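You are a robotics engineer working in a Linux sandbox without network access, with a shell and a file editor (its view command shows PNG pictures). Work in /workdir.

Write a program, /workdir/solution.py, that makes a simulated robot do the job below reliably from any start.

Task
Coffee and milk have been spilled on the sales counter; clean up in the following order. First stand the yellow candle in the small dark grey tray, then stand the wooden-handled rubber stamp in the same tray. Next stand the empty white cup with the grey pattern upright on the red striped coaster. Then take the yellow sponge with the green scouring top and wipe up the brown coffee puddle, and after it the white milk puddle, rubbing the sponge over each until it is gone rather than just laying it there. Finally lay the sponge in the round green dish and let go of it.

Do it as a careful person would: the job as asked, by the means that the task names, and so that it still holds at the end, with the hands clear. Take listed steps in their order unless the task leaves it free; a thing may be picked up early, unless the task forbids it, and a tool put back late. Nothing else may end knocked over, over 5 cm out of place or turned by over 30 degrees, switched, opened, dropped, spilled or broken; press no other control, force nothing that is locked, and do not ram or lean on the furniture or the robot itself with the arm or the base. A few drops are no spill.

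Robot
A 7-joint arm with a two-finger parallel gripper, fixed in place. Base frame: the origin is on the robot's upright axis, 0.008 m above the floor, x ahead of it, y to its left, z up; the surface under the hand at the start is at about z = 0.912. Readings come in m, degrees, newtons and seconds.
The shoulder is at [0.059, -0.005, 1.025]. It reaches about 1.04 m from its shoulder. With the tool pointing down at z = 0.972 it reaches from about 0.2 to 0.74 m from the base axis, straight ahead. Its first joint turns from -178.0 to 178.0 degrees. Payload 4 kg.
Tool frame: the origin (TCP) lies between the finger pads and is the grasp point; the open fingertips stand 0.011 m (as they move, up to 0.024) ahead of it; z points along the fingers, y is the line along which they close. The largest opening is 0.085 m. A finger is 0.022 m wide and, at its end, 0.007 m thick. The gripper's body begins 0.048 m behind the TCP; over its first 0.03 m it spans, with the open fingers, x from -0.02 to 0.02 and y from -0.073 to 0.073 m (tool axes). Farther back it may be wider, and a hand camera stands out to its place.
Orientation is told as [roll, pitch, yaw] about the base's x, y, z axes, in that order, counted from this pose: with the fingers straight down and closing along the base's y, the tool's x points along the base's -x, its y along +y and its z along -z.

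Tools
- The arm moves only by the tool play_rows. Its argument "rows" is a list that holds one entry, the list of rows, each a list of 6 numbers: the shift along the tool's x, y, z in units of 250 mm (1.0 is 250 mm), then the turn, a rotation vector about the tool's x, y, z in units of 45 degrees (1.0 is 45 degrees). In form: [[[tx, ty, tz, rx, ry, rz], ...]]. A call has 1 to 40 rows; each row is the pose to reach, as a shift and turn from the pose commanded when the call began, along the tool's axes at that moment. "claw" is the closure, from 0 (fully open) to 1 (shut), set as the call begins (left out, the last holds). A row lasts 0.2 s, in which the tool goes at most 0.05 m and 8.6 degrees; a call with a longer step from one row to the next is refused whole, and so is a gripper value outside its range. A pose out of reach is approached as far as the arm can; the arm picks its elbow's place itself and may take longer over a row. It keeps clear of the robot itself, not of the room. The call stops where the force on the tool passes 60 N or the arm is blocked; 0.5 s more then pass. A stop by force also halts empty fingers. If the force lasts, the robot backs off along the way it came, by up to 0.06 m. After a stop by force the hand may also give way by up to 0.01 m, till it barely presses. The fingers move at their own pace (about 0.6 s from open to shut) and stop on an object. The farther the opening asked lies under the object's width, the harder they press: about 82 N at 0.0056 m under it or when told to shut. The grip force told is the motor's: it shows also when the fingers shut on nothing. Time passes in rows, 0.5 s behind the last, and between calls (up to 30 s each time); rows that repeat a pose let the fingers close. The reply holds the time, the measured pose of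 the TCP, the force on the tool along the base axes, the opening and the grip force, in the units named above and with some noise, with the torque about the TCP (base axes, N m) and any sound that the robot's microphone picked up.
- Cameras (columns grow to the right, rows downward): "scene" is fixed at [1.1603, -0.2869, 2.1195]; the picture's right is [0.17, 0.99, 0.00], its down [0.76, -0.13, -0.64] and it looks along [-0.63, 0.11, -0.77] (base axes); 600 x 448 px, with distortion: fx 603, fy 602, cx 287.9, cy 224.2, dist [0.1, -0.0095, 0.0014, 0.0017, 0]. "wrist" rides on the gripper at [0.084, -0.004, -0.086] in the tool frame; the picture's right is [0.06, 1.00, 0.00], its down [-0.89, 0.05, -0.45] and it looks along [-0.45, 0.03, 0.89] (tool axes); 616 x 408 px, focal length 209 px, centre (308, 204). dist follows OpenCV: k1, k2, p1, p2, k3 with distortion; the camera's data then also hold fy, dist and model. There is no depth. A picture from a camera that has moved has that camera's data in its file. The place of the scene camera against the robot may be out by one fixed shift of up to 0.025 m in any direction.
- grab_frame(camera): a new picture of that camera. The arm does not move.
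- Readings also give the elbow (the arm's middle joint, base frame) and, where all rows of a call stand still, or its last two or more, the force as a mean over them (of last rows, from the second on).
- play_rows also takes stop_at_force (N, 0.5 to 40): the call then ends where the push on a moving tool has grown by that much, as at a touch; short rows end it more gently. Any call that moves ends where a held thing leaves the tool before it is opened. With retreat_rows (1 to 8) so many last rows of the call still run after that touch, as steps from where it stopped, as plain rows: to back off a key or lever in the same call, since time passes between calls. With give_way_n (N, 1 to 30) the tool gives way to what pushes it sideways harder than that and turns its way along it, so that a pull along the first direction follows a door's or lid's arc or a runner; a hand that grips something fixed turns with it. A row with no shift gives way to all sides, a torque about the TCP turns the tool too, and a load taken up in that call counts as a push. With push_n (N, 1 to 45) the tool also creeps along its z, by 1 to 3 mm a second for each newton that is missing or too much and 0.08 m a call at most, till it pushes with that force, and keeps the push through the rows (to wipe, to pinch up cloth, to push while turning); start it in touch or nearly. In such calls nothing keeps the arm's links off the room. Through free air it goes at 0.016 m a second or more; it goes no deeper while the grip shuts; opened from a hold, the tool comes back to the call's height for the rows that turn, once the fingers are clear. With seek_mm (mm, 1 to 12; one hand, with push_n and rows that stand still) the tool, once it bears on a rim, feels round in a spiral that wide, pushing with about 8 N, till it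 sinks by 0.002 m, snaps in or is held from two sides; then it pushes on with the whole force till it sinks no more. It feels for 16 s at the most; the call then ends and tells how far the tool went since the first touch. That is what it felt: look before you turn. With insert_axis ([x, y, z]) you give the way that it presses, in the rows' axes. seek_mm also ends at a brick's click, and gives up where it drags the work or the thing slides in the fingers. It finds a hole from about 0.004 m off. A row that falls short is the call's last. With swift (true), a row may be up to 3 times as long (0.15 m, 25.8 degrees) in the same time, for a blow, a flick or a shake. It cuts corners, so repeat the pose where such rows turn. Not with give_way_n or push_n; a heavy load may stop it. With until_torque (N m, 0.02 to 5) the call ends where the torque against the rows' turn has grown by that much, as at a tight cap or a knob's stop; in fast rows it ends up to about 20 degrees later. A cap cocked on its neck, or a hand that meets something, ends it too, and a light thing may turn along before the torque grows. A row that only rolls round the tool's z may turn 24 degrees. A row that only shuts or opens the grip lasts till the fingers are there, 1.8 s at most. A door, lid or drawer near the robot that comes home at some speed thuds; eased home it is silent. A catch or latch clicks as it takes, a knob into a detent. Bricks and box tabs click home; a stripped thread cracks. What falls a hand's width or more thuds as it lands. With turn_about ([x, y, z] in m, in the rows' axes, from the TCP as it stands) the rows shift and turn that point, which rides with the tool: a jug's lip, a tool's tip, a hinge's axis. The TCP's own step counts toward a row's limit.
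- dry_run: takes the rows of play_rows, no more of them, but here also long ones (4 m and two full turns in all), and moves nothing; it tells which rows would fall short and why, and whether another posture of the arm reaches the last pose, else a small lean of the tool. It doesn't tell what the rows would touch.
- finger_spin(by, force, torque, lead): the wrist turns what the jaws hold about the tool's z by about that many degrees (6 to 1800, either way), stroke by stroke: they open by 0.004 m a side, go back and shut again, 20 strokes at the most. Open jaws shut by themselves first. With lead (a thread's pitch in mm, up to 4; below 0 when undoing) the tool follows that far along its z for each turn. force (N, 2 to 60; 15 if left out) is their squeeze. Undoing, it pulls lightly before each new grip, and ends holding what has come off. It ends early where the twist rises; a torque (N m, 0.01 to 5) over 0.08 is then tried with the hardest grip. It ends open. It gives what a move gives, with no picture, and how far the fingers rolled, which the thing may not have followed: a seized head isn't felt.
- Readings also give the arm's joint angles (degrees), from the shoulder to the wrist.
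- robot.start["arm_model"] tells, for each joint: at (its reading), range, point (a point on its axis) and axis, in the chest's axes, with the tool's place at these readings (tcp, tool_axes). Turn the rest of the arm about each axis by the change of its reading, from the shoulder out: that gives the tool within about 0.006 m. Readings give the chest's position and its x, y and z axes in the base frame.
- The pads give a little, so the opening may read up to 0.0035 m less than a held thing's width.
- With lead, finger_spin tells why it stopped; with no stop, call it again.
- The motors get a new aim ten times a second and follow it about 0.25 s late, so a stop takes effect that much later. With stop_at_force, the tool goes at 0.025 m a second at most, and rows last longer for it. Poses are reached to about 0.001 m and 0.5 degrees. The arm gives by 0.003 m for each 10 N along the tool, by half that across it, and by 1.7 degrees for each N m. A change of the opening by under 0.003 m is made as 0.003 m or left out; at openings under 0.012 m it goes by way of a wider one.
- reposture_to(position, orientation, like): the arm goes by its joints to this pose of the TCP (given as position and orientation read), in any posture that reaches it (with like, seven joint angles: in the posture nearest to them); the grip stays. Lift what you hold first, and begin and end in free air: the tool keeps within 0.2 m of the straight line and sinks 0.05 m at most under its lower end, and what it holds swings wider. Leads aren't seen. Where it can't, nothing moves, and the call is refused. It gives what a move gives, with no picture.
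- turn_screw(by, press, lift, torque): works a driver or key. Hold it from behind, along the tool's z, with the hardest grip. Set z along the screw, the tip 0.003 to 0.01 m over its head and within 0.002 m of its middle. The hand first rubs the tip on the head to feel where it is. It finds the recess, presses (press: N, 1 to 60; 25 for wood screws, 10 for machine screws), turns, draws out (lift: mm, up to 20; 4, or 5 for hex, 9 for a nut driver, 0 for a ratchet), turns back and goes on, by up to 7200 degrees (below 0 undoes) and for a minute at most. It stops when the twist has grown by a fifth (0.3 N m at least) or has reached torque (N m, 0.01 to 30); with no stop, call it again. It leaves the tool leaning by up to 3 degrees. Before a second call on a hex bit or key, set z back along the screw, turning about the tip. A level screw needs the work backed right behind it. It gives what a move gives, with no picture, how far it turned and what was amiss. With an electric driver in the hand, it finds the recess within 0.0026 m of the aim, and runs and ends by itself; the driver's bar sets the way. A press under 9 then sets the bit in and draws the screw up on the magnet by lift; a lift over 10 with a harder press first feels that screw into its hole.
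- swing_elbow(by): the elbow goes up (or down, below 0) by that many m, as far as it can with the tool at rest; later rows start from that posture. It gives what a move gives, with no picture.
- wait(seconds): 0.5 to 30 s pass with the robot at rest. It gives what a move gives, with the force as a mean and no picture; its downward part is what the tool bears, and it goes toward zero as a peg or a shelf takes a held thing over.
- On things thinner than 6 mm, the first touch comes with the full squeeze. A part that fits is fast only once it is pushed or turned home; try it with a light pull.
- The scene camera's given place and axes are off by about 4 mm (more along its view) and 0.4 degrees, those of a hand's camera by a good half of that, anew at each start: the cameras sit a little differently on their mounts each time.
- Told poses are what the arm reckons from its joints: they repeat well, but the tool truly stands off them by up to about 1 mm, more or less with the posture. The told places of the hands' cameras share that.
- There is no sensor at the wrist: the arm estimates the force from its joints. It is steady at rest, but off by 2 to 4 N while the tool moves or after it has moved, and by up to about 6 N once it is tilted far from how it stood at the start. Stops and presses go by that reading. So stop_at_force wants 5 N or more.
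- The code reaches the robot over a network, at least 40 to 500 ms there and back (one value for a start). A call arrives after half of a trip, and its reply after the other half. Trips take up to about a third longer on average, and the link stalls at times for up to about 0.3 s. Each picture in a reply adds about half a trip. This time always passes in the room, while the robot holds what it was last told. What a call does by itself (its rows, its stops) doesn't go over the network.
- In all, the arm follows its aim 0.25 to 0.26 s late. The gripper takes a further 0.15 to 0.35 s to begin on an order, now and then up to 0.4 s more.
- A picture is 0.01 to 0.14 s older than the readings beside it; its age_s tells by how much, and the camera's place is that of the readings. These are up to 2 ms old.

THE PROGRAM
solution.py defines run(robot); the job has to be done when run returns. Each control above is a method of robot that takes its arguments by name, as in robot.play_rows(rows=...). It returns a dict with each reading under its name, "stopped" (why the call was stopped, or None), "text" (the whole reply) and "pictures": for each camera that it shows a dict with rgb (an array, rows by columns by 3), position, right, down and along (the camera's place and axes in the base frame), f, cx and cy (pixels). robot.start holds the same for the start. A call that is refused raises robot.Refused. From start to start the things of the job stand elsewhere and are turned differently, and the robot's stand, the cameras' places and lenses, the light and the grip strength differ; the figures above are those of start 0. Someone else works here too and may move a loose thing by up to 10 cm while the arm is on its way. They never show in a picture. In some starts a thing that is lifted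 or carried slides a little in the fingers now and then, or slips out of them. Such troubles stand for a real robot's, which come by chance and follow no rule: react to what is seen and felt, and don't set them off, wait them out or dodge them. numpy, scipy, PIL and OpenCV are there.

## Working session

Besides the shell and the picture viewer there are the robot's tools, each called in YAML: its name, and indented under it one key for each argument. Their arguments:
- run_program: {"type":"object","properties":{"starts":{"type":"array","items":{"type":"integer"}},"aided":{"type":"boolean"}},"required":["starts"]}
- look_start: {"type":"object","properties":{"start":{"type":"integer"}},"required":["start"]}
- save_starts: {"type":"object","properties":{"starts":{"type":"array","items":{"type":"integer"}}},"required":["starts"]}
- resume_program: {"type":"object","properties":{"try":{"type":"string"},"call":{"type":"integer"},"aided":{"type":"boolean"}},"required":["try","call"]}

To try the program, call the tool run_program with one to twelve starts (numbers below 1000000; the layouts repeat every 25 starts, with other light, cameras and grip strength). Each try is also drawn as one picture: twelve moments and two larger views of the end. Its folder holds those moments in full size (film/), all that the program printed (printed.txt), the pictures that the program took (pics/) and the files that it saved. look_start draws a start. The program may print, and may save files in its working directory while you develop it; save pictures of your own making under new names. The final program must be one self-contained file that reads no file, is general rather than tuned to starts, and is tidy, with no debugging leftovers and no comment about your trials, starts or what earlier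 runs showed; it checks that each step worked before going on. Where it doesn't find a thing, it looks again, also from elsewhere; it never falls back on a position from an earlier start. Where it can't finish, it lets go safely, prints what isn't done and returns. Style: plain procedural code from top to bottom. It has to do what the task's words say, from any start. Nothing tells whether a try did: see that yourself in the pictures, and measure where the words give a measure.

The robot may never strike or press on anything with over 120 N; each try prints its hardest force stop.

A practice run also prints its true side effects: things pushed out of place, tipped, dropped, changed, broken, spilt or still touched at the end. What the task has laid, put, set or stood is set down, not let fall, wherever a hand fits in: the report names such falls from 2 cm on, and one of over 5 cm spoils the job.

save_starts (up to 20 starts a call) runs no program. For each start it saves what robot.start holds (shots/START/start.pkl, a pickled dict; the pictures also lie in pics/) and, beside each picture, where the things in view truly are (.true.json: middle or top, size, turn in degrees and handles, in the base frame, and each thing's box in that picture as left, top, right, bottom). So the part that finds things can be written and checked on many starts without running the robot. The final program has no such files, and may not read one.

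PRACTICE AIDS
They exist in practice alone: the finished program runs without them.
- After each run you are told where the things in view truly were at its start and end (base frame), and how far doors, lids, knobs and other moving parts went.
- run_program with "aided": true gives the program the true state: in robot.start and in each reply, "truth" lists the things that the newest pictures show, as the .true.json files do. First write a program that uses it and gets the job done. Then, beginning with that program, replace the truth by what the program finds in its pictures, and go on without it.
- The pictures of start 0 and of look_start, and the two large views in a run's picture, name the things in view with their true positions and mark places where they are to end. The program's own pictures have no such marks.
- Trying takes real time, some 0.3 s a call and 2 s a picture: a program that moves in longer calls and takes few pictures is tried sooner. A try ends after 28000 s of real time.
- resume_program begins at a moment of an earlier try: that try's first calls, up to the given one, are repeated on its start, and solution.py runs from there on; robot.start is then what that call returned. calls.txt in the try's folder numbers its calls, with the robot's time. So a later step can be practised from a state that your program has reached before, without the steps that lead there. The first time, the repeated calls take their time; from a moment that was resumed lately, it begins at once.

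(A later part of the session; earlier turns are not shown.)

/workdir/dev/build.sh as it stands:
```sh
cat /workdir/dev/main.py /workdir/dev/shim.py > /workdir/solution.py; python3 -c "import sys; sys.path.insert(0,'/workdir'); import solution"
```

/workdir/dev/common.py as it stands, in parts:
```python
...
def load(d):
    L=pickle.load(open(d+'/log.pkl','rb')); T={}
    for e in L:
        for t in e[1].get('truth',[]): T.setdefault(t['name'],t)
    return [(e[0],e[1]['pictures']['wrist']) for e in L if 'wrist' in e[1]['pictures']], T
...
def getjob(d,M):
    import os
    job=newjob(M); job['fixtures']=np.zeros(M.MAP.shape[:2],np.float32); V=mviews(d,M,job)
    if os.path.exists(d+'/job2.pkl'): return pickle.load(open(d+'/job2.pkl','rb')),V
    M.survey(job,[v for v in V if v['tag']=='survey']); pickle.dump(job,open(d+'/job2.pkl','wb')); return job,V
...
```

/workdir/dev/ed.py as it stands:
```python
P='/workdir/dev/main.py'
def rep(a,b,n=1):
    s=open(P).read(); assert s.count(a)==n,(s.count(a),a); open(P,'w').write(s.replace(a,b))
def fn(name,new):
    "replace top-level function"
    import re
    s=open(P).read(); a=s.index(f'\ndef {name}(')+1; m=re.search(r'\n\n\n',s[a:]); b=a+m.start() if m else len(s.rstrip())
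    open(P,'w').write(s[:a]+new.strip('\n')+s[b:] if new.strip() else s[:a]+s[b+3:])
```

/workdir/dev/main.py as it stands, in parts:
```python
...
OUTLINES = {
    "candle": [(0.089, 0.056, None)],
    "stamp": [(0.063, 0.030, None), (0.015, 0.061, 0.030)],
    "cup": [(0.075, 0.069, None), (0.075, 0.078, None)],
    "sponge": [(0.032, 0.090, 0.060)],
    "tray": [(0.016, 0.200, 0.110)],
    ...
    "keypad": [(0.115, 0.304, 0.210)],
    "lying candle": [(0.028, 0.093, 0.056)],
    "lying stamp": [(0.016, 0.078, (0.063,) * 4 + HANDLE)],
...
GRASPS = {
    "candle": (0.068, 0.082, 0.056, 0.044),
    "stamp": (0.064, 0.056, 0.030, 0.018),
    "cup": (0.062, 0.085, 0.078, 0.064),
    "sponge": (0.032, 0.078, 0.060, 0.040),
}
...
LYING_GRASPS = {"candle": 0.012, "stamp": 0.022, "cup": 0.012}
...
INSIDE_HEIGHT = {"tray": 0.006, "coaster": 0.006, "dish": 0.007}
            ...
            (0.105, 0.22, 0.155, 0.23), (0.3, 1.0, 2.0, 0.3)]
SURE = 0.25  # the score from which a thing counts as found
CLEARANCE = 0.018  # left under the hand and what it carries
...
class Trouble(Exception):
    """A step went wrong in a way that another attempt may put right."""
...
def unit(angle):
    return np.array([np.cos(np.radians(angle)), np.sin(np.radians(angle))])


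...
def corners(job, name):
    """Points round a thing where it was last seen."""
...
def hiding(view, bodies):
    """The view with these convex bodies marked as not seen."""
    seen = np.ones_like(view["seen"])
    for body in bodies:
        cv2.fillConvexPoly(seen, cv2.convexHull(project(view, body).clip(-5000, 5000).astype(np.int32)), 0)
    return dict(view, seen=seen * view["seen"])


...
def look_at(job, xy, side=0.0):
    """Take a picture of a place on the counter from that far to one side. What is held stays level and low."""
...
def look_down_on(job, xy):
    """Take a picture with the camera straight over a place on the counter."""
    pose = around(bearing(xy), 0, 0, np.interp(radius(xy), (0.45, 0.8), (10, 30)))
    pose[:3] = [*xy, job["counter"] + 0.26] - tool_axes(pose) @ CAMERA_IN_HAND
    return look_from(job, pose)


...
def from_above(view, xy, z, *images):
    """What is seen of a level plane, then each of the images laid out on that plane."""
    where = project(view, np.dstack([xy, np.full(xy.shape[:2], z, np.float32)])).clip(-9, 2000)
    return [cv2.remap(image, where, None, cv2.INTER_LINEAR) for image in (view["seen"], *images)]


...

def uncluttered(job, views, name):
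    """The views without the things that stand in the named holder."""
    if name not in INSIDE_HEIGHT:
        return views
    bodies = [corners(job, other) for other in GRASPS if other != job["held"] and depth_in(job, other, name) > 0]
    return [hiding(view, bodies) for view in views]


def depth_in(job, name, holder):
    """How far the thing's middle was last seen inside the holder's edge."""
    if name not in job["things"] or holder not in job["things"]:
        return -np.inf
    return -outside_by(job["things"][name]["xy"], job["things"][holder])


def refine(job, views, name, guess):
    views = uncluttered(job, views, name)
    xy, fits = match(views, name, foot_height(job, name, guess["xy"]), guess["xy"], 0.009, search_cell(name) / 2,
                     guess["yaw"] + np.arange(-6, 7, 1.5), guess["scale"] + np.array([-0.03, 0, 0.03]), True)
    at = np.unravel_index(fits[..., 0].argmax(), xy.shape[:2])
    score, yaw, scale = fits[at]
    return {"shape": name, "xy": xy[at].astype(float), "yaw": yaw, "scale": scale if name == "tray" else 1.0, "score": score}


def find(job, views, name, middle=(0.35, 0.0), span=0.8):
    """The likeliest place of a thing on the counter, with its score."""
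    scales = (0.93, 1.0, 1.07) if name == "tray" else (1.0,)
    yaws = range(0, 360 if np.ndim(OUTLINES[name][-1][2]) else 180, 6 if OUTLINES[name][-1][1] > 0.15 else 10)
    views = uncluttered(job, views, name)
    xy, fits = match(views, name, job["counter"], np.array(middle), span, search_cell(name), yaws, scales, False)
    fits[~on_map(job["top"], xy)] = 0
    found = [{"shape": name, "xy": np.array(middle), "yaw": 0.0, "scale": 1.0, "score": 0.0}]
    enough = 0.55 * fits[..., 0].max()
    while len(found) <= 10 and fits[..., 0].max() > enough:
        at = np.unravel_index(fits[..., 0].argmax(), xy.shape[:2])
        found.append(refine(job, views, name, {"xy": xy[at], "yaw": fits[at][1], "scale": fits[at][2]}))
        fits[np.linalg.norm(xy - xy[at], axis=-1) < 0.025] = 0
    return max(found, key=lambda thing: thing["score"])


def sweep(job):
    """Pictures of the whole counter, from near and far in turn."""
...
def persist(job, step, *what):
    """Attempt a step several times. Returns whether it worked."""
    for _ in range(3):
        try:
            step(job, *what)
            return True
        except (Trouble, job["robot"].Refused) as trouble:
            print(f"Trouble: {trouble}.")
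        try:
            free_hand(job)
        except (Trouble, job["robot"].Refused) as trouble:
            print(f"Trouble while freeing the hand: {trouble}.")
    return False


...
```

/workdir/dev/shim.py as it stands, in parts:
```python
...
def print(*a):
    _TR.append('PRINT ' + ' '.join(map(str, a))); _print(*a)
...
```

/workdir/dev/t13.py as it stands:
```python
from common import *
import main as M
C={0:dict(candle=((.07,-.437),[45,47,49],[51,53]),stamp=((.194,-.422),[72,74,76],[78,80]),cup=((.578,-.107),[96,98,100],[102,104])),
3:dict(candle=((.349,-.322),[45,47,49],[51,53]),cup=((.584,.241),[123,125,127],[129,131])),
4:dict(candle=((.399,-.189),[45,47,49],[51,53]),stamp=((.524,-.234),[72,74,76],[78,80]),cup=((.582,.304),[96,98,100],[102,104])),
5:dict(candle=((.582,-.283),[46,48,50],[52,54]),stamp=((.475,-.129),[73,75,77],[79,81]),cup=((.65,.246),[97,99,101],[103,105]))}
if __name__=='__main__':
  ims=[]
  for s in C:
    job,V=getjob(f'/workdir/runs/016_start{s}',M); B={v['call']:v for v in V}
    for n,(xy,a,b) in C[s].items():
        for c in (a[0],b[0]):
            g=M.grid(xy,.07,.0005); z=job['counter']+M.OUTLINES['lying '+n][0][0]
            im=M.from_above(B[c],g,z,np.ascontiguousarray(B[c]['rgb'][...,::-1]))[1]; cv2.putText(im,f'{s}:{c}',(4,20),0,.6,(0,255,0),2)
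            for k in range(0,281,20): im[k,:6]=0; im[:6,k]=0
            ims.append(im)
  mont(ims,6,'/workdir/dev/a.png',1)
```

```bash
cd /workdir/dev && python3 - <<'E'
from ed import *
fn('uncluttered','''
def uncluttered(job, views, shape):
    """The views without the other things that already stand in a holder."""
    placed = [name for name in GRASPS if name != job["held"] and not shape.endswith(name)
              and any(depth_in(job, name, holder) > 0 for holder in INSIDE_HEIGHT)]
    return [hiding(view, [corners(job, name) for name in placed]) for view in views]
''')
fn('locate','''
def wick_shows(job, view, xy, yaw):
    """How clearly a pale wick sticks out of that end of the lying candle."""
    along, across = np.meshgrid(np.linspace(0.046, 0.052, 7), np.linspace(-0.009, 0.009, 19))
    strip = xy + along[..., None] * unit(yaw) + across[..., None] * unit(yaw + 90)
    blue = from_above(view, strip, job["counter"] + 0.028, view["log"])[1][..., 2].mean(1)
    return (blue[4:-4] - np.maximum(blue[:-8], blue[8:])).max()


def likeliest(things):
    return max(things, key=lambda thing: thing["score"])


def find_fallen(job, views, name, xy, span):
    """Look for a thing on its side, and then from over either end. Its yaw points to its top."""
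    shapes = [shape for shape in OUTLINES if shape.endswith(" " + name)]
    found = likeliest(find(job, views, shape, xy, span) for shape in shapes)
    if found["score"] > 0.15:
        ends = [found["xy"] + side * (0.055 if name == "candle" else 0.02) * unit(found["yaw"]) for side in (1, -1)]
        views = [look_down_on(job, end) for end in ends]
        found = likeliest(find(job, views, shape, found["xy"], 0.03) for shape in shapes)
        if name == "candle":
            ends = [(wick_shows(job, view, found["xy"], yaw), yaw) for view in views for yaw in found["yaw"] + np.array([0, 180])]
            found["yaw"] = max(ends)[1]
    return found


def locate(job, name):
    """Look for a thing where it was last seen, then from either side, then over the whole counter."""
    xy, may_fall = job["things"][name]["xy"], name in LYING_GRASPS
    for again in (False,) if job["held"] else (False, True):
        if again:
            views = sweep(job)
            guess = find(job, views, name)
            if may_fall and not sure(guess):
                guess = likeliest([guess, find(job, views, "lying " + name, xy, 0.35)])
            xy = guess["xy"] if guess["score"] > 0.12 else xy
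        views = []
        for side in (0.12, -0.12) if job["held"] else (0, 0.07, -0.07):
            views.append(look_at(job, xy, side))
            found = find(job, views[-2:], name, xy, 0.14 + abs(side))
            if side < 0 and may_fall and not sure(found):
                found = find_fallen(job, views, name, xy, 0.08 if name == "stamp" else 0.16)
            if sure(found) and (side or np.linalg.norm(found["xy"] - xy) < 0.015):
                job["things"][name] = found
                return found
    raise Trouble(f"the {name} was not found")
''')
rep('''    return max(found, key=lambda thing: thing["score"])
''','''    return likeliest(found)
''')
rep('''def likeliest(things):
    return max(things, key=lambda thing: thing["score"])


''','')
rep('''def refine(job,''','''def likeliest(things):
    return max(things, key=lambda thing: thing["score"])


def sure(thing):
    return thing["score"] > SURE.get(thing["shape"], 0.24)


def refine(job,''')
rep('SURE = 0.25  # the score from which a thing counts as found','SURE = {"candle": 0.33, "cup": 0.35}  # things with a bold outline need a higher score to count as found')
E
grep -n SURE main.py
cat > t14.py <<'E'
from t13 import *
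def f(r,xy): return f"{r['shape'][:4]} {r['score']:.2f} d{np.round((r['xy']-xy)*1000)} y{r['yaw']:.0f}"
for s in C:
    job,V=getjob(f'/workdir/runs/016_start{s}',M); B={v['call']:v for v in V}
    xy,a,b=C[s]['candle']; r=M.find(job,[B[c] for c in b],'lying candle',np.array(xy),.03)
    print(s,r['yaw'],[(c,*[round(float(M.wick_shows(job,B[c],r['xy'],r['yaw']+t)),2) for t in (0,180)]) for c in a+b+[b[1]+2,b[1]+4]])
    if 'stamp' in C[s]:
        xy,a,b=C[s]['stamp']; xy=np.array(xy)
        for cs in (a[:1],a,b,b[:1]):
            print('   ',cs,' | '.join(f(M.find(job,[B[c] for c in cs],sh,xy,.08),xy) for sh in M.OUTLINES if sh.endswith('stamp')))
E
python3 t14.py
```

```text
70:SURE = {"candle": 0.33, "cup": 0.35}  # things with a bold outline need a higher score to count as found
449:    return thing["score"] > SURE.get(thing["shape"], 0.24)
0 33.0 [(45, 0.01, 0.02), (47, 0.01, 0.02), (49, 0.05, 0.12), (51, 0.06, 0.3), (53, 0.03, 0.02), (55, 0.13, 0.05), (57, 0.03, 0.01)]
    [72] stam 0.18 d[-21.  -5.] y167 | lyin 0.42 d[-1. -2.] y208 | prop 0.41 d[-1. -2.] y207
    [72, 74, 76] stam 0.15 d[-9. -4.] y40 | lyin 0.35 d[-1. -2.] y207 | prop 0.35 d[-1. -2.] y204
    [78, 80] stam 0.13 d[ -6. -10.] y13 | lyin 0.34 d[ 0. -2.] y207 | prop 0.34 d[-0. -2.] y206
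    [78] stam 0.18 d[-18. -11.] y14 | lyin 0.46 d[ 0. -1.] y210 | prop 0.45 d[-0. -2.] y207
3 28.5 [(45, 0.04, 0.31), (47, -0.0, 0.05), (49, 0.04, 0.87), (51, 0.06, 0.36), (53, -0.01, 0.03), (55, 0.02, 0.27), (57, 0.03, 0.01)]
4 166.0 [(45, 0.01, 0.07), (47, 0.02, 0.18), (49, 0.06, 0.02), (51, 0.05, 0.02), (53, 0.05, 0.12), (55, -0.01, 1.3), (57, 0.0, 0.0)]
    [72] stam 0.12 d[-22.  -9.] y44 | lyin 0.28 d[-0. -4.] y204 | prop 0.34 d[-5.  0.] y214
    [72, 74, 76] stam 0.09 d[-14. -32.] y90 | lyin 0.22 d[5. 0.] y208 | prop 0.25 d[-5. -1.] y214
    [78, 80] stam 0.11 d[-10.  -4.] y64 | lyin 0.13 d[ 72. -39.] y4 | prop 0.27 d[-10.  -8.] y222
    [78] stam 0.16 d[-15. -16.] y36 | lyin 0.22 d[-5.  3.] y242 | prop 0.38 d[-3. -1.] y228
5 30.0 [(46, 0.05, 0.79), (48, 0.03, 0.29), (50, 0.03, 0.7), (52, -0.03, 0.03), (54, 0.01, 0.01), (56, -0.02, 1.25), (58, 0.06, -0.01)]
    [73] stam 0.13 d[ -3. -12.] y86 | lyin 0.14 d[7. 1.] y253 | prop 0.19 d[ -4. -62.] y217
    [73, 75, 77] stam 0.10 d[ -5. -12.] y82 | lyin 0.15 d[ 6. -0.] y252 | prop 0.16 d[1. 1.] y252
    [79, 81] stam 0.09 d[  1. -69.] y6 | lyin 0.12 d[ 63. -64.] y2 | prop 0.13 d[ 26. -71.] y320
    [79] stam 0.11 d[27. 53.] y128 | lyin 0.12 d[ 26. -75.] y318 | prop 0.16 d[31. 29.] y284
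```

```bash
cd /workdir/dev && python3 - <<'E'
from ed import *
rep('''    """Attempt a step several times. Returns whether it worked."""
    for _ in range(3):''','''    """Attempt a step several times. Returns whether it worked."""
    for _ in range(5):''')
E
sh build.sh
```

```text
(no output)
```

run_program:
  starts: [2,7,16,17,21,23,18,14]

```text
start 2: the program ran to its end; ended at 452 s after 168 calls; force stops 0; side effects: none; picture: runs/017_start2/film.png
truly, at the start (base frame, m): beeswax candle middle [0.137, -0.378, 0.971], turned 101.0 degrees; jewellery tray middle [0.081, -0.602, 0.935], turned 131.0 degrees; rubber stamp middle [0.321, -0.582, 0.965], turned 165.0 degrees; white dye cup middle [0.654, -0.156, 0.964], turned 60.0 degrees; felted coaster middle [0.696, 0.085, 0.929], turned 128.0 degrees; sponge middle [0.439, -0.141, 0.942]; glazed dish middle [0.569, -0.02, 0.941], turned 29.0 degrees; cash register zero key middle [0.515, -0.338, 1.05], slid to -0.0 (shut 0.0, open 0.006); cash register one key middle [0.57, -0.338, 1.05], slid to -0.0 (shut 0.0, open 0.006); cash register two key middle [0.542, -0.366, 1.05], slid to -0.0 (shut 0.0, open 0.006); cash register three key middle [0.513, -0.394, 1.05], slid to -0.0 (shut 0.0, open 0.006); cash register open key middle [0.447, -0.425, 1.05], slid to -0.0 (shut 0.0, open 0.006); cash register four key middle [0.597, -0.365, 1.05], slid to -0.0 (shut 0.0, open 0.006); cash register five key middle [0.569, -0.393, 1.05], slid to -0.0 (shut 0.0, open 0.006); cash register six key middle [0.54, -0.421, 1.05], slid to -0.0 (shut 0.0, open 0.006); cash register void key middle [0.482, -0.461, 1.05], slid to -0.0 (shut 0.0, open 0.006)
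truly, at the end (base frame, m): beeswax candle middle [0.04, -0.557, 0.976], turned 104.0 degrees; jewellery tray middle [0.081, -0.602, 0.935], turned 131.0 degrees; rubber stamp middle [0.112, -0.641, 0.97], turned -116.0 degrees; white dye cup middle [0.697, 0.087, 0.97], turned 77.0 degrees; felted coaster middle [0.696, 0.085, 0.929], turned 128.0 degrees; sponge middle [0.566, -0.02, 0.946]; glazed dish middle [0.569, -0.02, 0.941], turned 29.0 degrees; cash register zero key middle [0.515, -0.338, 1.05], slid to -0.0 (shut 0.0, open 0.006); cash register one key middle [0.57, -0.338, 1.05], slid to -0.0 (shut 0.0, open 0.006); cash register two key middle [0.542, -0.366, 1.05], slid to -0.0 (shut 0.0, open 0.006); cash register three key middle [0.513, -0.394, 1.05], slid to -0.0 (shut 0.0, open 0.006); cash register four key middle [0.597, -0.365, 1.05], slid to -0.0 (shut 0.0, open 0.006); cash register five key middle [0.569, -0.393, 1.05], slid to -0.0 (shut 0.0, open 0.006); cash register open key middle [0.447, -0.425, 1.05], slid to -0.0 (shut 0.0, open 0.006); cash register six key middle [0.54, -0.421, 1.05], slid to -0.0 (shut 0.0, open 0.006)
truly, parts that move: cash register zero key slides from 0 (shut) to 6 (open) mm: -0 at the start, -0 to -0 on the way, -0 at the end; cash register one key slides from 0 (shut) to 6 (open) mm: -0 at the start, -0 to -0 on the way, -0 at the end; cash register two key slides from 0 (shut) to 6 (open) mm: -0 at the start, -0 to -0 on the way, -0 at the end; cash register three key slides from 0 (shut) to 6 (open) mm: -0 at the start, -0 to -0 on the way, -0 at the end; cash register open key slides from 0 (shut) to 6 (open) mm: -0 at the start, -0 to -0 on the way, -0 at the end; cash register four key slides from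 0 (shut) to 6 (open) mm: -0 at the start, -0 to -0 on the way, -0 at the end; cash register five key slides from 0 (shut) to 6 (open) mm: -0 at the start, -0 to -0 on the way, -0 at the end; cash register six key slides from 0 (shut) to 6 (open) mm: -0 at the start, -0 to -0 on the way, -0 at the end
Done: look the counter over.
Done: stand the candle in the tray.
Done: stand the stamp in the tray.
Done: stand the cup on the coaster.
Done: find the coffee.
Done: find the milk.
Done: wipe up the coffee.
Done: wipe up the milk.
Done: lay the sponge in the dish.

start 7: the program ran to its end; ended at 495 s after 190 calls; force stops 0; side effects: none; picture: runs/017_start7/film.png
truly, at the start (base frame, m): beeswax candle middle [0.199, -0.389, 0.965], turned 89.0 degrees; jewellery tray middle [0.164, -0.631, 0.928], turned -142.0 degrees; rubber stamp middle [0.16, -0.462, 0.959], turned 165.0 degrees; white dye cup middle [0.648, -0.137, 0.958], turned 129.0 degrees; felted coaster middle [0.69, 0.224, 0.923], turned 37.0 degrees; sponge middle [0.461, -0.13, 0.937]; glazed dish middle [0.623, 0.031, 0.935], turned 139.0 degrees; cash register open key middle [0.508, -0.376, 1.044], slid to -0.0 (shut 0.0, open 0.006); cash register zero key middle [0.568, -0.283, 1.044], slid to -0.0 (shut 0.0, open 0.006); cash register cash key middle [0.466, -0.426, 1.044], slid to -0.0 (shut 0.0, open 0.006); cash register three key middle [0.572, -0.338, 1.044], slid to -0.0 (shut 0.0, open 0.006); cash register two key middle [0.597, -0.307, 1.044], slid to -0.0 (shut 0.0, open 0.006); cash register void key middle [0.546, -0.408, 1.044], slid to -0.0 (shut 0.0, open 0.006); cash register one key middle [0.623, -0.277, 1.044], slid to -0.0 (shut 0.0, open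 0.006); cash register six key middle [0.601, -0.362, 1.044], slid to -0.0 (shut 0.0, open 0.006); cash register card key middle [0.505, -0.458, 1.044], slid to -0.0 (shut 0.0, open 0.006)
truly, at the end (base frame, m): beeswax candle middle [0.125, -0.659, 0.97], turned 100.0 degrees; jewellery tray middle [0.164, -0.631, 0.928], turned -142.0 degrees; rubber stamp middle [0.197, -0.604, 0.964], turned 135.0 degrees; white dye cup middle [0.691, 0.226, 0.964], turned -105.0 degrees; felted coaster middle [0.69, 0.224, 0.923], turned 37.0 degrees; sponge middle [0.469, -0.132, 0.937]; glazed dish middle [0.623, 0.031, 0.935], turned 139.0 degrees; cash register zero key middle [0.568, -0.283, 1.044], slid to -0.0 (shut 0.0, open 0.006); cash register one key middle [0.623, -0.277, 1.044], slid to -0.0 (shut 0.0, open 0.006); cash register two key middle [0.597, -0.307, 1.044], slid to -0.0 (shut 0.0, open 0.006); cash register three key middle [0.572, -0.338, 1.044], slid to -0.0 (shut 0.0, open 0.006); cash register open key middle [0.508, -0.376, 1.044], slid to -0.0 (shut 0.0, open 0.006); cash register four key middle [0.652, -0.301, 1.044], slid to -0.0 (shut 0.0, open 0.006); cash register five key middle [0.626, -0.332, 1.044], slid to -0.0 (shut 0.0, open 0.006); cash register cash key middle [0.466, -0.426, 1.044], slid to -0.0 (shut 0.0, open 0.006); cash register six key middle [0.601, -0.362, 1.044], slid to -0.0 (shut 0.0, open 0.006)
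truly, parts that move: cash register open key slides from 0 (shut) to 6 (open) mm: -0 at the start, -0 to -0 on the way, -0 at the end; cash register zero key slides from 0 (shut) to 6 (open) mm: -0 at the start, -0 to -0 on the way, -0 at the end; cash register cash key slides from 0 (shut) to 6 (open) mm: -0 at the start, -0 to -0 on the way, -0 at the end; cash register three key slides from 0 (shut) to 6 (open) mm: -0 at the start, -0 to -0 on the way, -0 at the end; cash register two key slides from 0 (shut) to 6 (open) mm: -0 at the start, -0 to -0 on the way, -0 at the end; cash register void key slides from 0 (shut) to 6 (open) mm: -0 at the start, -0 to -0 on the way, -0 at the end; cash register one key slides from 0 (shut) to 6 (open) mm: -0 at the start, -0 to -0 on the way, -0 at the end; cash register six key slides from 0 (shut) to 6 (open) mm: -0 at the start, -0 to -0 on the way, -0 at the end
Done: look the counter over.
Done: stand the candle in the tray.
Done: stand the stamp in the tray.
Done: stand the cup on the coaster.
Done: find the coffee.
Done: find the milk.
Trouble: the arm stopped: it fell short of its aim.
Trouble: the arm stopped: it fell short of its aim.
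Trouble: the arm stopped: it fell short of its aim.
Trouble: the arm stopped: it fell short of its aim.
Trouble: the arm stopped: it fell short of its aim.
Not done: wipe up the coffee.
Not done: wipe up the milk.
Not done: lay the sponge in the dish.

start 16: the program ran to its end; ended at 433 s after 177 calls; force stops 0; side effects: none; picture: runs/017_start16/film.png
truly, at the start (base frame, m): beeswax candle middle [0.264, -0.479, 0.973], turned 116.0 degrees; jewellery tray middle [0.128, -0.623, 0.937], turned -61.0 degrees; rubber stamp middle [0.326, -0.538, 0.967], turned 147.0 degrees; white dye cup middle [0.622, -0.171, 0.966], turned 132.0 degrees; felted coaster middle [0.732, 0.125, 0.931], turned -118.0 degrees; sponge middle [0.469, -0.198, 0.945]; glazed dish middle [0.598, 0.003, 0.944], turned 159.0 degrees; cash register open key middle [0.481, -0.413, 1.052], slid to -0.0 (shut 0.0, open 0.006); cash register cash key middle [0.44, -0.463, 1.052], slid to -0.0 (shut 0.0, open 0.006); cash register zero key middle [0.538, -0.318, 1.052], slid to -0.0 (shut 0.0, open 0.006); cash register three key middle [0.543, -0.373, 1.052], slid to -0.0 (shut 0.0, open 0.006); cash register two key middle [0.568, -0.341, 1.052], slid to -0.0 (shut 0.0, open 0.006); cash register void key middle [0.52, -0.444, 1.052], slid to -0.0 (shut 0.0, open 0.006); cash register card key middle [0.48, -0.495, 1.052], slid to -0.0 (shut 0.0, open 0.006); cash register one key middle [0.593, -0.31, 1.052], slid to -0.0 (shut 0.0, open 0.006); cash register six key middle [0.573, -0.396, 1.052], slid to -0.0 (shut 0.0, open 0.006)
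truly, at the end (base frame, m): beeswax candle middle [0.104, -0.577, 0.979], turned 57.0 degrees; jewellery tray middle [0.128, -0.623, 0.937], turned -61.0 degrees; rubber stamp middle [0.148, -0.658, 0.973], turned 178.0 degrees; white dye cup middle [0.729, 0.125, 0.972], turned -120.0 degrees; felted coaster middle [0.732, 0.125, 0.931], turned -118.0 degrees; sponge middle [0.594, 0.003, 0.949]; glazed dish middle [0.598, 0.003, 0.944], turned 159.0 degrees; cash register zero key middle [0.538, -0.318, 1.052], slid to -0.0 (shut 0.0, open 0.006); cash register one key middle [0.593, -0.31, 1.052], slid to -0.0 (shut 0.0, open 0.006); cash register two key middle [0.568, -0.341, 1.052], slid to -0.0 (shut 0.0, open 0.006); cash register four key middle [0.623, -0.334, 1.052], slid to -0.0 (shut 0.0, open 0.006); cash register three key middle [0.543, -0.373, 1.052], slid to -0.0 (shut 0.0, open 0.006); cash register five key middle [0.598, -0.365, 1.052], slid to -0.0 (shut 0.0, open 0.006); cash register open key middle [0.481, -0.413, 1.052], slid to -0.0 (shut 0.0, open 0.006)
truly, parts that move: cash register open key slides from 0 (shut) to 6 (open) mm: -0 at the start, -0 to -0 on the way, -0 at the end; cash register cash key slides from 0 (shut) to 6 (open) mm: -0 at the start, -0 to -0 on the way, -0 at the end; cash register zero key slides from 0 (shut) to 6 (open) mm: -0 at the start, -0 to -0 on the way, -0 at the end; cash register three key slides from 0 (shut) to 6 (open) mm: -0 at the start, -0 to -0 on the way, -0 at the end; cash register two key slides from 0 (shut) to 6 (open) mm: -0 at the start, -0 to -0 on the way, -0 at the end; cash register void key slides from 0 (shut) to 6 (open) mm: -0 at the start, -0 to -0 on the way, -0 at the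 end; cash register card key slides from 0 (shut) to 6 (open) mm: -0 at the start, -0 to -0 on the way, -0 at the end; cash register one key slides from 0 (shut) to 6 (open) mm: -0 at the start, -0 to -0 on the way, -0 at the end
Done: look the counter over.
Done: stand the candle in the tray.
Done: stand the stamp in the tray.
Done: stand the cup on the coaster.
Done: find the coffee.
Done: find the milk.
Done: wipe up the coffee.
Done: wipe up the milk.
Done: lay the sponge in the dish.

start 17: the program ran to its end; ended at 464 s after 168 calls; force stops 0; side effects: none; picture: runs/017_start17/film.png
truly, at the start (base frame, m): beeswax candle middle [0.619, -0.235, 0.972], turned 111.0 degrees; jewellery tray middle [0.719, -0.213, 0.934], turned -70.0 degrees; rubber stamp middle [0.637, -0.064, 0.966], turned -35.0 degrees; white dye cup middle [0.342, 0.364, 0.964], turned -121.0 degrees; felted coaster middle [0.046, 0.449, 0.93], turned -127.0 degrees; sponge middle [0.25, 0.197, 0.943]; glazed dish middle [0.174, 0.351, 0.942], turned -139.0 degrees; cash register zero key middle [0.461, 0.238, 1.05], slid to -0.0 (shut 0.0, open 0.006); cash register open key middle [0.543, 0.163, 1.05], slid to -0.0 (shut 0.0, open 0.006); cash register three key middle [0.516, 0.232, 1.05], slid to -0.0 (shut 0.0, open 0.006); cash register two key middle [0.491, 0.263, 1.05], slid to -0.0 (shut 0.0, open 0.006); cash register one key middle [0.465, 0.293, 1.05], slid to -0.0 (shut 0.0, open 0.006); cash register cash key middle [0.584, 0.113, 1.05], slid to -0.0 (shut 0.0, open 0.006); cash register void key middle [0.581, 0.195, 1.05], slid to -0.0 (shut 0.0, open 0.006); cash register six key middle [0.545, 0.256, 1.05], slid to -0.0 (shut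 0.0, open 0.006); cash register five key middle [0.52, 0.287, 1.05], slid to -0.0 (shut 0.0, open 0.006)
truly, at the end (base frame, m): beeswax candle middle [0.732, -0.256, 0.976], turned 114.0 degrees; jewellery tray middle [0.719, -0.213, 0.934], turned -70.0 degrees; rubber stamp middle [0.702, -0.18, 0.97], turned -135.0 degrees; white dye cup middle [0.048, 0.449, 0.97], turned -126.0 degrees; felted coaster middle [0.046, 0.449, 0.93], turned -127.0 degrees; sponge middle [0.177, 0.349, 0.947]; glazed dish middle [0.174, 0.351, 0.942], turned -139.0 degrees; cash register one key middle [0.465, 0.293, 1.05], slid to -0.0 (shut 0.0, open 0.006); cash register zero key middle [0.461, 0.238, 1.05], slid to -0.0 (shut 0.0, open 0.006); receipt printer lid middle [0.389, 0.556, 1.036], turned to -0.0 degrees (shut 0.0, open 95.0); spare till roll middle [0.062, 0.568, 0.952], turned -111.0 degrees; cash register four key middle [0.494, 0.318, 1.05], slid to -0.0 (shut 0.0, open 0.006); cash register two key middle [0.491, 0.263, 1.05], slid to -0.0 (shut 0.0, open 0.006); cash register five key middle [0.52, 0.287, 1.05], slid to -0.0 (shut 0.0, open 0.006); cash register seven key middle [0.523, 0.342, 1.05], slid to -0.0 (shut 0.0, open 0.006); receipt printer middle [0.37, 0.54, 0.977], turned -50.0 degrees
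truly, parts that move: cash register zero key slides from 0 (shut) to 6 (open) mm: -0 at the start, -0 to -0 on the way, -0 at the end; cash register open key slides from 0 (shut) to 6 (open) mm: -0 at the start, -0 to -0 on the way, -0 at the end; cash register three key slides from 0 (shut) to 6 (open) mm: -0 at the start, -0 to -0 on the way, -0 at the end; cash register two key slides from 0 (shut) to 6 (open) mm: -0 at the start, -0 to -0 on the way, -0 at the end; cash register one key slides from 0 (shut) to 6 (open) mm: -0 at the start, -0 to -0 on the way, -0 at the end; cash register cash key slides from 0 (shut) to 6 (open) mm: -0 at the start, -0 to -0 on the way, -0 at the end; cash register void key slides from 0 (shut) to 6 (open) mm: -0 at the start, -0 to -0 on the way, -0 at the end; cash register six key slides from 0 (shut) to 6 (open) mm: -0 at the start, -0 to -0 on the way, -0 at the end
Done: look the counter over.
Done: stand the candle in the tray.
Done: stand the stamp in the tray.
Done: stand the cup on the coaster.
Done: find the coffee.
Done: find the milk.
Done: wipe up the coffee.
Done: wipe up the milk.
Done: lay the sponge in the dish.

start 21: the program ran to its end; ended at 432 s after 182 calls; force stops 0; side effects: none; picture: runs/017_start21/film.png
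truly, at the start (base frame, m): beeswax candle middle [0.351, -0.203, 0.971], turned -13.0 degrees; jewellery tray middle [0.469, -0.321, 0.933], turned -102.0 degrees; rubber stamp middle [0.343, -0.292, 0.965], turned 116.0 degrees; white dye cup middle [0.554, 0.266, 0.963], turned 172.0 degrees; felted coaster middle [0.465, 0.487, 0.929], turned 174.0 degrees; sponge middle [0.41, 0.168, 0.942]; glazed dish middle [0.407, 0.313, 0.941], turned -77.0 degrees; cash register zero key middle [0.576, 0.106, 1.049], slid to -0.0 (shut 0.0, open 0.006); cash register two key middle [0.614, 0.104, 1.049], slid to -0.0 (shut 0.0, open 0.006); cash register three key middle [0.612, 0.064, 1.049], slid to -0.0 (shut 0.0, open 0.006); cash register open key middle [0.585, -0.005, 1.049], slid to -0.0 (shut 0.0, open 0.006); cash register one key middle [0.616, 0.144, 1.049], slid to -0.0 (shut 0.0, open 0.006); cash register five key middle [0.652, 0.102, 1.049], slid to -0.0 (shut 0.0, open 0.006); cash register six key middle [0.65, 0.062, 1.049], slid to -0.0 (shut 0.0, open 0.006); cash register cash key middle [0.582, -0.07, 1.049], slid to -0.0 (shut 0.0, open 0.006); cash register four key middle [0.654, 0.142, 1.049], slid to -0.0 (shut 0.0, open 0.006)
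truly, at the end (base frame, m): beeswax candle middle [0.474, -0.278, 0.975], turned 38.0 degrees; jewellery tray middle [0.469, -0.321, 0.933], turned -102.0 degrees; rubber stamp middle [0.454, -0.36, 0.969], turned 71.0 degrees; white dye cup middle [0.468, 0.485, 0.969], turned 139.0 degrees; felted coaster middle [0.465, 0.487, 0.929], turned 174.0 degrees; sponge middle [0.409, 0.31, 0.946]; glazed dish middle [0.407, 0.313, 0.941], turned -77.0 degrees; cash register zero key middle [0.576, 0.106, 1.049], slid to -0.0 (shut 0.0, open 0.006); cash register one key middle [0.616, 0.144, 1.049], slid to -0.0 (shut 0.0, open 0.006); cash register two key middle [0.614, 0.104, 1.049], slid to -0.0 (shut 0.0, open 0.006); cash register three key middle [0.612, 0.064, 1.049], slid to -0.0 (shut 0.0, open 0.006); cash register four key middle [0.654, 0.142, 1.049], slid to -0.0 (shut 0.0, open 0.006); cash register open key middle [0.585, -0.005, 1.049], slid to -0.0 (shut 0.0, open 0.006); cash register five key middle [0.652, 0.102, 1.049], slid to -0.0 (shut 0.0, open 0.006); cash register six key middle [0.65, 0.062, 1.049], slid to -0.0 (shut 0.0, open 0.006); cash register seven key middle [0.692, 0.14, 1.049], slid to -0.0 (shut 0.0, open 0.006)
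truly, parts that move: cash register zero key slides from 0 (shut) to 6 (open) mm: -0 at the start, -0 to -0 on the way, -0 at the end; cash register two key slides from 0 (shut) to 6 (open) mm: -0 at the start, -0 to -0 on the way, -0 at the end; cash register three key slides from 0 (shut) to 6 (open) mm: -0 at the start, -0 to -0 on the way, -0 at the end; cash register open key slides from 0 (shut) to 6 (open) mm: -0 at the start, -0 to -0 on the way, -0 at the end; cash register one key slides from 0 (shut) to 6 (open) mm: -0 at the start, -0 to -0 on the way, -0 at the end; cash register five key slides from 0 (shut) to 6 (open) mm: -0 at the start, -0 to -0 on the way, -0 at the end; cash register six key slides from 0 (shut) to 6 (open) mm: -0 at the start, -0 to -0 on the way, -0 at the end; cash register cash key slides from 0 (shut) to 6 (open) mm: -0 at the start, -0 to -0 on the way, -0 at the end
Done: look the counter over.
Done: stand the candle in the tray.
Done: stand the stamp in the tray.
Done: stand the cup on the coaster.
Done: find the coffee.
Done: find the milk.
Done: wipe up the coffee.
Done: wipe up the milk.
Done: lay the sponge in the dish.

start 23: the program ran to its end; ended at 453 s after 167 calls; force stops 0; side effects: none; picture: runs/017_start23/film.png
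truly, at the start (base frame, m): beeswax candle middle [0.42, -0.279, 0.968], turned 56.0 degrees; jewellery tray middle [0.598, -0.239, 0.931], turned 0.0 degrees; rubber stamp middle [0.368, -0.11, 0.962], turned -94.0 degrees; white dye cup middle [0.624, 0.249, 0.961], turned -13.0 degrees; felted coaster middle [0.468, 0.536, 0.926], turned 83.0 degrees; sponge middle [0.416, 0.173, 0.939]; glazed dish middle [0.435, 0.35, 0.938], turned -15.0 degrees; cash register zero key middle [0.618, 0.082, 1.046], slid to -0.0 (shut 0.0, open 0.006); cash register open key middle [0.626, -0.029, 1.046], slid to -0.0 (shut 0.0, open 0.006); cash register two key middle [0.656, 0.08, 1.046], slid to -0.0 (shut 0.0, open 0.006); cash register three key middle [0.654, 0.04, 1.046], slid to -0.0 (shut 0.0, open 0.006); cash register one key middle [0.658, 0.12, 1.046], slid to -0.0 (shut 0.0, open 0.006); cash register cash key middle [0.622, -0.094, 1.046], slid to -0.0 (shut 0.0, open 0.006); cash register five key middle [0.694, 0.078, 1.046], slid to -0.0 (shut 0.0, open 0.006); cash register six key middle [0.692, 0.038, 1.046], slid to -0.0 (shut 0.0, open 0.006); cash register void key middle [0.676, -0.031, 1.046], slid to -0.0 (shut 0.0, open 0.006)
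truly, at the end (base frame, m): beeswax candle middle [0.649, -0.24, 0.973], turned 27.0 degrees; jewellery tray middle [0.598, -0.239, 0.931], turned 0.0 degrees; rubber stamp middle [0.554, -0.242, 0.967], turned -88.0 degrees; white dye cup middle [0.469, 0.537, 0.967], turned -34.0 degrees; felted coaster middle [0.468, 0.536, 0.926], turned 83.0 degrees; sponge middle [0.435, 0.349, 0.943]; glazed dish middle [0.435, 0.35, 0.938], turned -15.0 degrees; cash register zero key middle [0.618, 0.082, 1.046], slid to -0.0 (shut 0.0, open 0.006); cash register one key middle [0.658, 0.12, 1.046], slid to -0.0 (shut 0.0, open 0.006); cash register two key middle [0.656, 0.08, 1.046], slid to -0.0 (shut 0.0, open 0.006); cash register three key middle [0.654, 0.04, 1.046], slid to -0.0 (shut 0.0, open 0.006); cash register four key middle [0.696, 0.118, 1.046], slid to -0.0 (shut 0.0, open 0.006); cash register open key middle [0.626, -0.029, 1.046], slid to -0.0 (shut 0.0, open 0.006); cash register five key middle [0.694, 0.078, 1.046], slid to -0.0 (shut 0.0, open 0.006); cash register six key middle [0.692, 0.038, 1.046], slid to -0.0 (shut 0.0, open 0.006)
truly, parts that move: cash register zero key slides from 0 (shut) to 6 (open) mm: -0 at the start, -0 to -0 on the way, -0 at the end; cash register open key slides from 0 (shut) to 6 (open) mm: -0 at the start, -0 to -0 on the way, -0 at the end; cash register two key slides from 0 (shut) to 6 (open) mm: -0 at the start, -0 to -0 on the way, -0 at the end; cash register three key slides from 0 (shut) to 6 (open) mm: -0 at the start, -0 to -0 on the way, -0 at the end; cash register one key slides from 0 (shut) to 6 (open) mm: -0 at the start, -0 to -0 on the way, -0 at the end; cash register cash key slides from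 0 (shut) to 6 (open) mm: -0 at the start, -0 to -0 on the way, -0 at the end; cash register five key slides from 0 (shut) to 6 (open) mm: -0 at the start, -0 to -0 on the way, -0 at the end; cash register six key slides from 0 (shut) to 6 (open) mm: -0 at the start, -0 to -0 on the way, -0 at the end
Done: look the counter over.
Done: stand the candle in the tray.
Done: stand the stamp in the tray.
Done: stand the cup on the coaster.
Done: find the coffee.
Done: find the milk.
Done: wipe up the coffee.
Done: wipe up the milk.
Done: lay the sponge in the dish.

start 18: the program ran to its end; ended at 479 s after 176 calls; force stops 0; side effects: none; picture: runs/017_start18/film.png
truly, at the start (base frame, m): beeswax candle middle [0.044, -0.447, 0.97], turned 144.0 degrees; jewellery tray middle [0.077, -0.585, 0.933], turned -137.0 degrees; rubber stamp middle [0.106, -0.366, 0.964], turned 155.0 degrees; white dye cup middle [0.586, -0.125, 0.963], turned 141.0 degrees; felted coaster middle [0.688, 0.192, 0.928], turned 55.0 degrees; sponge middle [0.417, -0.09, 0.941]; glazed dish middle [0.576, 0.027, 0.94], turned 123.0 degrees; cash register cash key middle [0.376, -0.405, 1.048], slid to -0.0 (shut 0.0, open 0.006); cash register open key middle [0.422, -0.359, 1.048], slid to -0.0 (shut 0.0, open 0.006); cash register card key middle [0.411, -0.441, 1.048], slid to -0.0 (shut 0.0, open 0.006); cash register void key middle [0.457, -0.395, 1.048], slid to -0.0 (shut 0.0, open 0.006); cash register three key middle [0.488, -0.327, 1.048], slid to -0.0 (shut 0.0, open 0.006); cash register zero key middle [0.49, -0.272, 1.048], slid to -0.0 (shut 0.0, open 0.006); cash register add key middle [0.492, -0.43, 1.048], slid to -0.0 (shut 0.0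, open 0.006); cash register six key middle [0.515, -0.354, 1.048], slid to -0.0 (shut 0.0, open 0.006); cash drawer middle [0.48, -0.361, 0.961], slid to 0.0 (shut 0.0, open 0.2)
truly, at the end (base frame, m): beeswax candle middle [0.036, -0.627, 0.975], turned 177.0 degrees; jewellery tray middle [0.077, -0.585, 0.933], turned -137.0 degrees; rubber stamp middle [0.111, -0.551, 0.969], turned 154.0 degrees; white dye cup middle [0.688, 0.192, 0.969], turned 112.0 degrees; felted coaster middle [0.688, 0.192, 0.928], turned 55.0 degrees; sponge middle [0.576, 0.024, 0.945]; glazed dish middle [0.576, 0.027, 0.94], turned 123.0 degrees; cash register zero key middle [0.49, -0.272, 1.048], slid to -0.0 (shut 0.0, open 0.006); cash register one key middle [0.545, -0.27, 1.048], slid to -0.0 (shut 0.0, open 0.006); cash register two key middle [0.517, -0.299, 1.048], slid to -0.0 (shut 0.0, open 0.006); cash register three key middle [0.488, -0.327, 1.048], slid to -0.0 (shut 0.0, open 0.006); cash register four key middle [0.572, -0.297, 1.048], slid to -0.0 (shut 0.0, open 0.006); cash register five key middle [0.543, -0.326, 1.048], slid to -0.0 (shut 0.0, open 0.006); cash register open key middle [0.422, -0.359, 1.048], slid to -0.0 (shut 0.0, open 0.006); cash register six key middle [0.515, -0.354, 1.048], slid to -0.0 (shut 0.0, open 0.006); cash register seven key middle [0.599, -0.324, 1.048], slid to -0.0 (shut 0.0, open 0.006)
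truly, parts that move: cash register cash key slides from 0 (shut) to 6 (open) mm: -0 at the start, -0 to -0 on the way, -0 at the end; cash register open key slides from 0 (shut) to 6 (open) mm: -0 at the start, -0 to -0 on the way, -0 at the end; cash register card key slides from 0 (shut) to 6 (open) mm: -0 at the start, -0 to -0 on the way, -0 at the end; cash register void key slides from 0 (shut) to 6 (open) mm: -0 at the start, -0 to -0 on the way, -0 at the end; cash register three key slides from 0 (shut) to 6 (open) mm: -0 at the start, -0 to -0 on the way, -0 at the end; cash register zero key slides from 0 (shut) to 6 (open) mm: -0 at the start, -0 to -0 on the way, -0 at the end; cash register add key slides from 0 (shut) to 6 (open) mm: -0 at the start, -0 to -0 on the way, -0 at the end; cash register six key slides from 0 (shut) to 6 (open) mm: -0 at the start, -0 to -0 on the way, -0 at the end
Done: look the counter over.
Done: stand the candle in the tray.
Done: stand the stamp in the tray.
Done: stand the cup on the coaster.
Done: find the coffee.
Done: find the milk.
Done: wipe up the coffee.
Done: wipe up the milk.
Done: lay the sponge in the dish.

start 14: the program ran to its end; ended at 452 s after 173 calls; force stops 0; side effects: none; picture: runs/017_start14/film.png
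truly, at the start (base frame, m): beeswax candle middle [0.291, -0.444, 0.969], turned -13.0 degrees; jewellery tray middle [0.41, -0.38, 0.932], turned 94.0 degrees; rubber stamp middle [0.523, -0.273, 0.963], turned 166.0 degrees; white dye cup middle [0.58, 0.19, 0.962], turned 70.0 degrees; felted coaster middle [0.375, 0.476, 0.927], turned 172.0 degrees; sponge middle [0.383, 0.113, 0.94]; glazed dish middle [0.389, 0.303, 0.939], turned -175.0 degrees; cash register cash key middle [0.524, -0.16, 1.047], slid to -0.0 (shut 0.0, open 0.006); cash register open key middle [0.529, -0.095, 1.047], slid to -0.0 (shut 0.0, open 0.006); cash register card key middle [0.574, -0.163, 1.047], slid to -0.0 (shut 0.0, open 0.006); cash register void key middle [0.579, -0.099, 1.047], slid to -0.0 (shut 0.0, open 0.006); cash register zero key middle [0.522, 0.015, 1.047], slid to -0.0 (shut 0.0, open 0.006); cash register three key middle [0.557, -0.027, 1.047], slid to -0.0 (shut 0.0, open 0.006); cash register two key middle [0.56, 0.013, 1.047], slid to -0.0 (shut 0.0, open 0.006); cash register six key middle [0.595, -0.03, 1.047], slid to -0.0 (shut 0.0, open 0.006); cash register add key middle [0.629, -0.102, 1.047], slid to -0.0 (shut 0.0, open 0.006)
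truly, at the end (base frame, m): beeswax candle middle [0.415, -0.425, 0.974], turned 28.0 degrees; jewellery tray middle [0.41, -0.38, 0.932], turned 94.0 degrees; rubber stamp middle [0.407, -0.341, 0.968], turned -3.0 degrees; white dye cup middle [0.374, 0.478, 0.968], turned 46.0 degrees; felted coaster middle [0.375, 0.476, 0.927], turned 172.0 degrees; sponge middle [0.388, 0.302, 0.944]; glazed dish middle [0.389, 0.303, 0.939], turned -175.0 degrees; cash register zero key middle [0.522, 0.015, 1.047], slid to -0.0 (shut 0.0, open 0.006); cash register one key middle [0.563, 0.053, 1.047], slid to -0.0 (shut 0.0, open 0.006); cash register two key middle [0.56, 0.013, 1.047], slid to -0.0 (shut 0.0, open 0.006); cash register four key middle [0.601, 0.05, 1.047], slid to -0.0 (shut 0.0, open 0.006); cash register three key middle [0.557, -0.027, 1.047], slid to -0.0 (shut 0.0, open 0.006); cash register five key middle [0.598, 0.01, 1.047], slid to -0.0 (shut 0.0, open 0.006); cash register seven key middle [0.639, 0.048, 1.047], slid to -0.0 (shut 0.0, open 0.006); receipt printer lid middle [0.69, 0.295, 1.034], turned to -0.0 degrees (shut 0.0, open 95.0); cash register six key middle [0.595, -0.03, 1.047], slid to -0.0 (shut 0.0, open 0.006)
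truly, parts that move: cash register cash key slides from 0 (shut) to 6 (open) mm: -0 at the start, -0 to -0 on the way, -0 at the end; cash register open key slides from 0 (shut) to 6 (open) mm: -0 at the start, -0 to -0 on the way, -0 at the end; cash register card key slides from 0 (shut) to 6 (open) mm: -0 at the start, -0 to -0 on the way, -0 at the end; cash register void key slides from 0 (shut) to 6 (open) mm: -0 at the start, -0 to -0 on the way, -0 at the end; cash register zero key slides from 0 (shut) to 6 (open) mm: -0 at the start, -0 to -0 on the way, -0 at the end; cash register three key slides from 0 (shut) to 6 (open) mm: -0 at the start, -0 to -0 on the way, -0 at the end; cash register two key slides from 0 (shut) to 6 (open) mm: -0 at the start, -0 to -0 on the way, -0 at the end; cash register six key slides from 0 (shut) to 6 (open) mm: -0 at the start, -0 to -0 on the way, -0 at the end
Done: look the counter over.
Done: stand the candle in the tray.
Done: stand the stamp in the tray.
Done: stand the cup on the coaster.
Done: find the coffee.
Done: find the milk.
Done: wipe up the coffee.
Done: wipe up the milk.
Done: lay the sponge in the dish.
```

```bash
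cd /workdir && sed -n '/find the milk/,$p' runs/017_start7/trace.txt | head -32 | cut -c1-210; python3 - <<'E'
import pickle
L=pickle.load(open('/workdir/runs/017_start7/rec.pkl','rb'))
for i,(n,k,r) in enumerate(L):
    if isinstance(r,dict) and ('short' in r.get('text','') or 'reach' in r.get('text','')): print(i,r['text'][:600]); break
E
```

```text
PRINT Done: find the milk.
110 play {} t283.6 [0.501,0.026,1.142] [0,26,-176] F[1.2,0.3,0.1] w0.0853 g0.0  
111 grab {camera=wrist}
   find dish -> {shape=dish xy=[0.62, 0.032] yaw=0.000 scale=1.000 score=0.594}
112 play {} t286.7 [0.371,-0.098,1.154] [0,20,162] F[-1.1,1.0,2.1] w0.0853 g0.0  
113 grab {camera=wrist}
   find sponge -> {shape=sponge xy=[0.46, -0.128] yaw=120.000 scale=1.000 score=0.581}
   plan_grasp sponge dish -> {cost=0.970 pose=[0.46, -0.128, 0.953, -60.0, 0.0, 0.0]}
114 play {claw=0.082} t289.6 [0.371,-0.098,1.154] [0,20,162] F[-1.1,1.0,2.1] w0.0784 g0.0  
115 play {} t292.7 [0.459,-0.128,1.022] [0,0,120] F[-1.5,1.0,-0.3] w0.0784 g0.0  
116 grab {camera=wrist}
   refine sponge -> {shape=sponge xy=[0.462, -0.13] yaw=120.000 scale=1.000 score=0.504}
117 play {stop_at_force=9} t298.0 [0.462,-0.129,0.953] [0,0,120] F[-0.4,0.2,-1.4] w0.0784 g0.0  
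118 play {claw=0.529} t300.2 [0.462,-0.129,0.956] [0,0,120] F[-0.6,0.6,4.4] w0.0418 g7.8  
   plan_strokes coffee -> list5
119 play {} t305.6 [0.347,-0.278,0.973] [0,0,27] F[-0.5,-1.9,-0.6] w0.0415 g6.5  
PRINT Trouble: the arm stopped: it fell short of its aim.
120 play {} t309.6 [0.462,-0.13,0.974] [0,0,120] F[-0.4,0.8,0.3] w0.0415 g6.2  
121 play {stop_at_force=6} t313.3 [0.463,-0.131,0.957] [0,0,120] F[-0.6,1.8,3.6] w0.0415 g7.5 stopped in row 15: the force on the tool changed by as much as was ask 
122 play {stop_at_force=6} t315.7 [0.462,-0.131,0.954] [0,0,120] F[-0.8,2.4,6.2] w0.0418 g8.3 stopped in row 7: the force on the tool changed by as much as was aske 
123 play {stop_at_force=6} t317.8 [0.463,-0.131,0.953] [0,0,120] F[-1.3,2.6,7.1] w0.0418 g9.3 stopped in row 6: the force on the tool changed by as much as was aske 
124 play {claw=0.082} t320.7 [0.462,-0.131,0.956] [0,0,120] F[-0.7,2.0,-0.4] w0.0787 g0.1  
125 play {} t322.7 [0.462,-0.131,1.016] [0,0,120] F[-2.4,2.1,-0.7] w0.0787 g0.0  
126 play {} t326.2 [0.502,0.025,1.142] [0,26,-177] F[1.0,0.4,0.8] w0.0787 g0.1  
127 grab {camera=wrist}
   find dish -> {shape=dish xy=[0.62, 0.032] yaw=0.000 scale=1.000 score=0.595}
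128 play {} t329.5 [0.371,-0.1,1.154] [0,20,162] F[-0.6,1.3,1.2] w0.0787 g0.0  
129 grab {camera=wrist}
   find sponge -> {shape=sponge xy=[0.461, -0.129] yaw=120.000 scale=1.000 score=0.557}
   plan_grasp sponge dish -> {cost=0.970 pose=[0.461, -0.129, 0.953, -60.0, 0.0, 0.0]}
130 play {claw=0.082} t332.1 [0.371,-0.1,1.154] [0,20,162] F[-0.7,1.3,1.3] w0.0787 g0.0  
131 play {} t335.4 [0.462,-0.13,1.022] [0,0,120] F[-0.2,1.2,0.0] w0.0787 g0.0  
119 time_s: 305.6
position: [0.3466, -0.2779, 0.9726]
orientation: [-0.4, 0.4, 27.4]
contact_force: [-0.5, -1.9, -0.6]
ft_torque: [0.5, 0.11, -0.2]
grip_width: 0.0415
grip_force: 6.5
joint angles: [-175.2, -47.6, -85.3, 99.8, -47.4, 86.3, -57.0]
elbow: [0.3729, 0.038, 1.304]
out of reach, approached as far as the arm can: row 17 (row 17: joint 1 at its end (1 is at the shoulder); short by 0.004 m and 2.0 degrees)
joints allow a turn about the tool's z of: [120.0, -240.0]
chest position: [0.0, 0.0002, 1.0247]
chest axes: [[1.0, 0.0, 0.0], [0.0, 1.0, 0.0], [0.0, 0.0, 1.0]]
```

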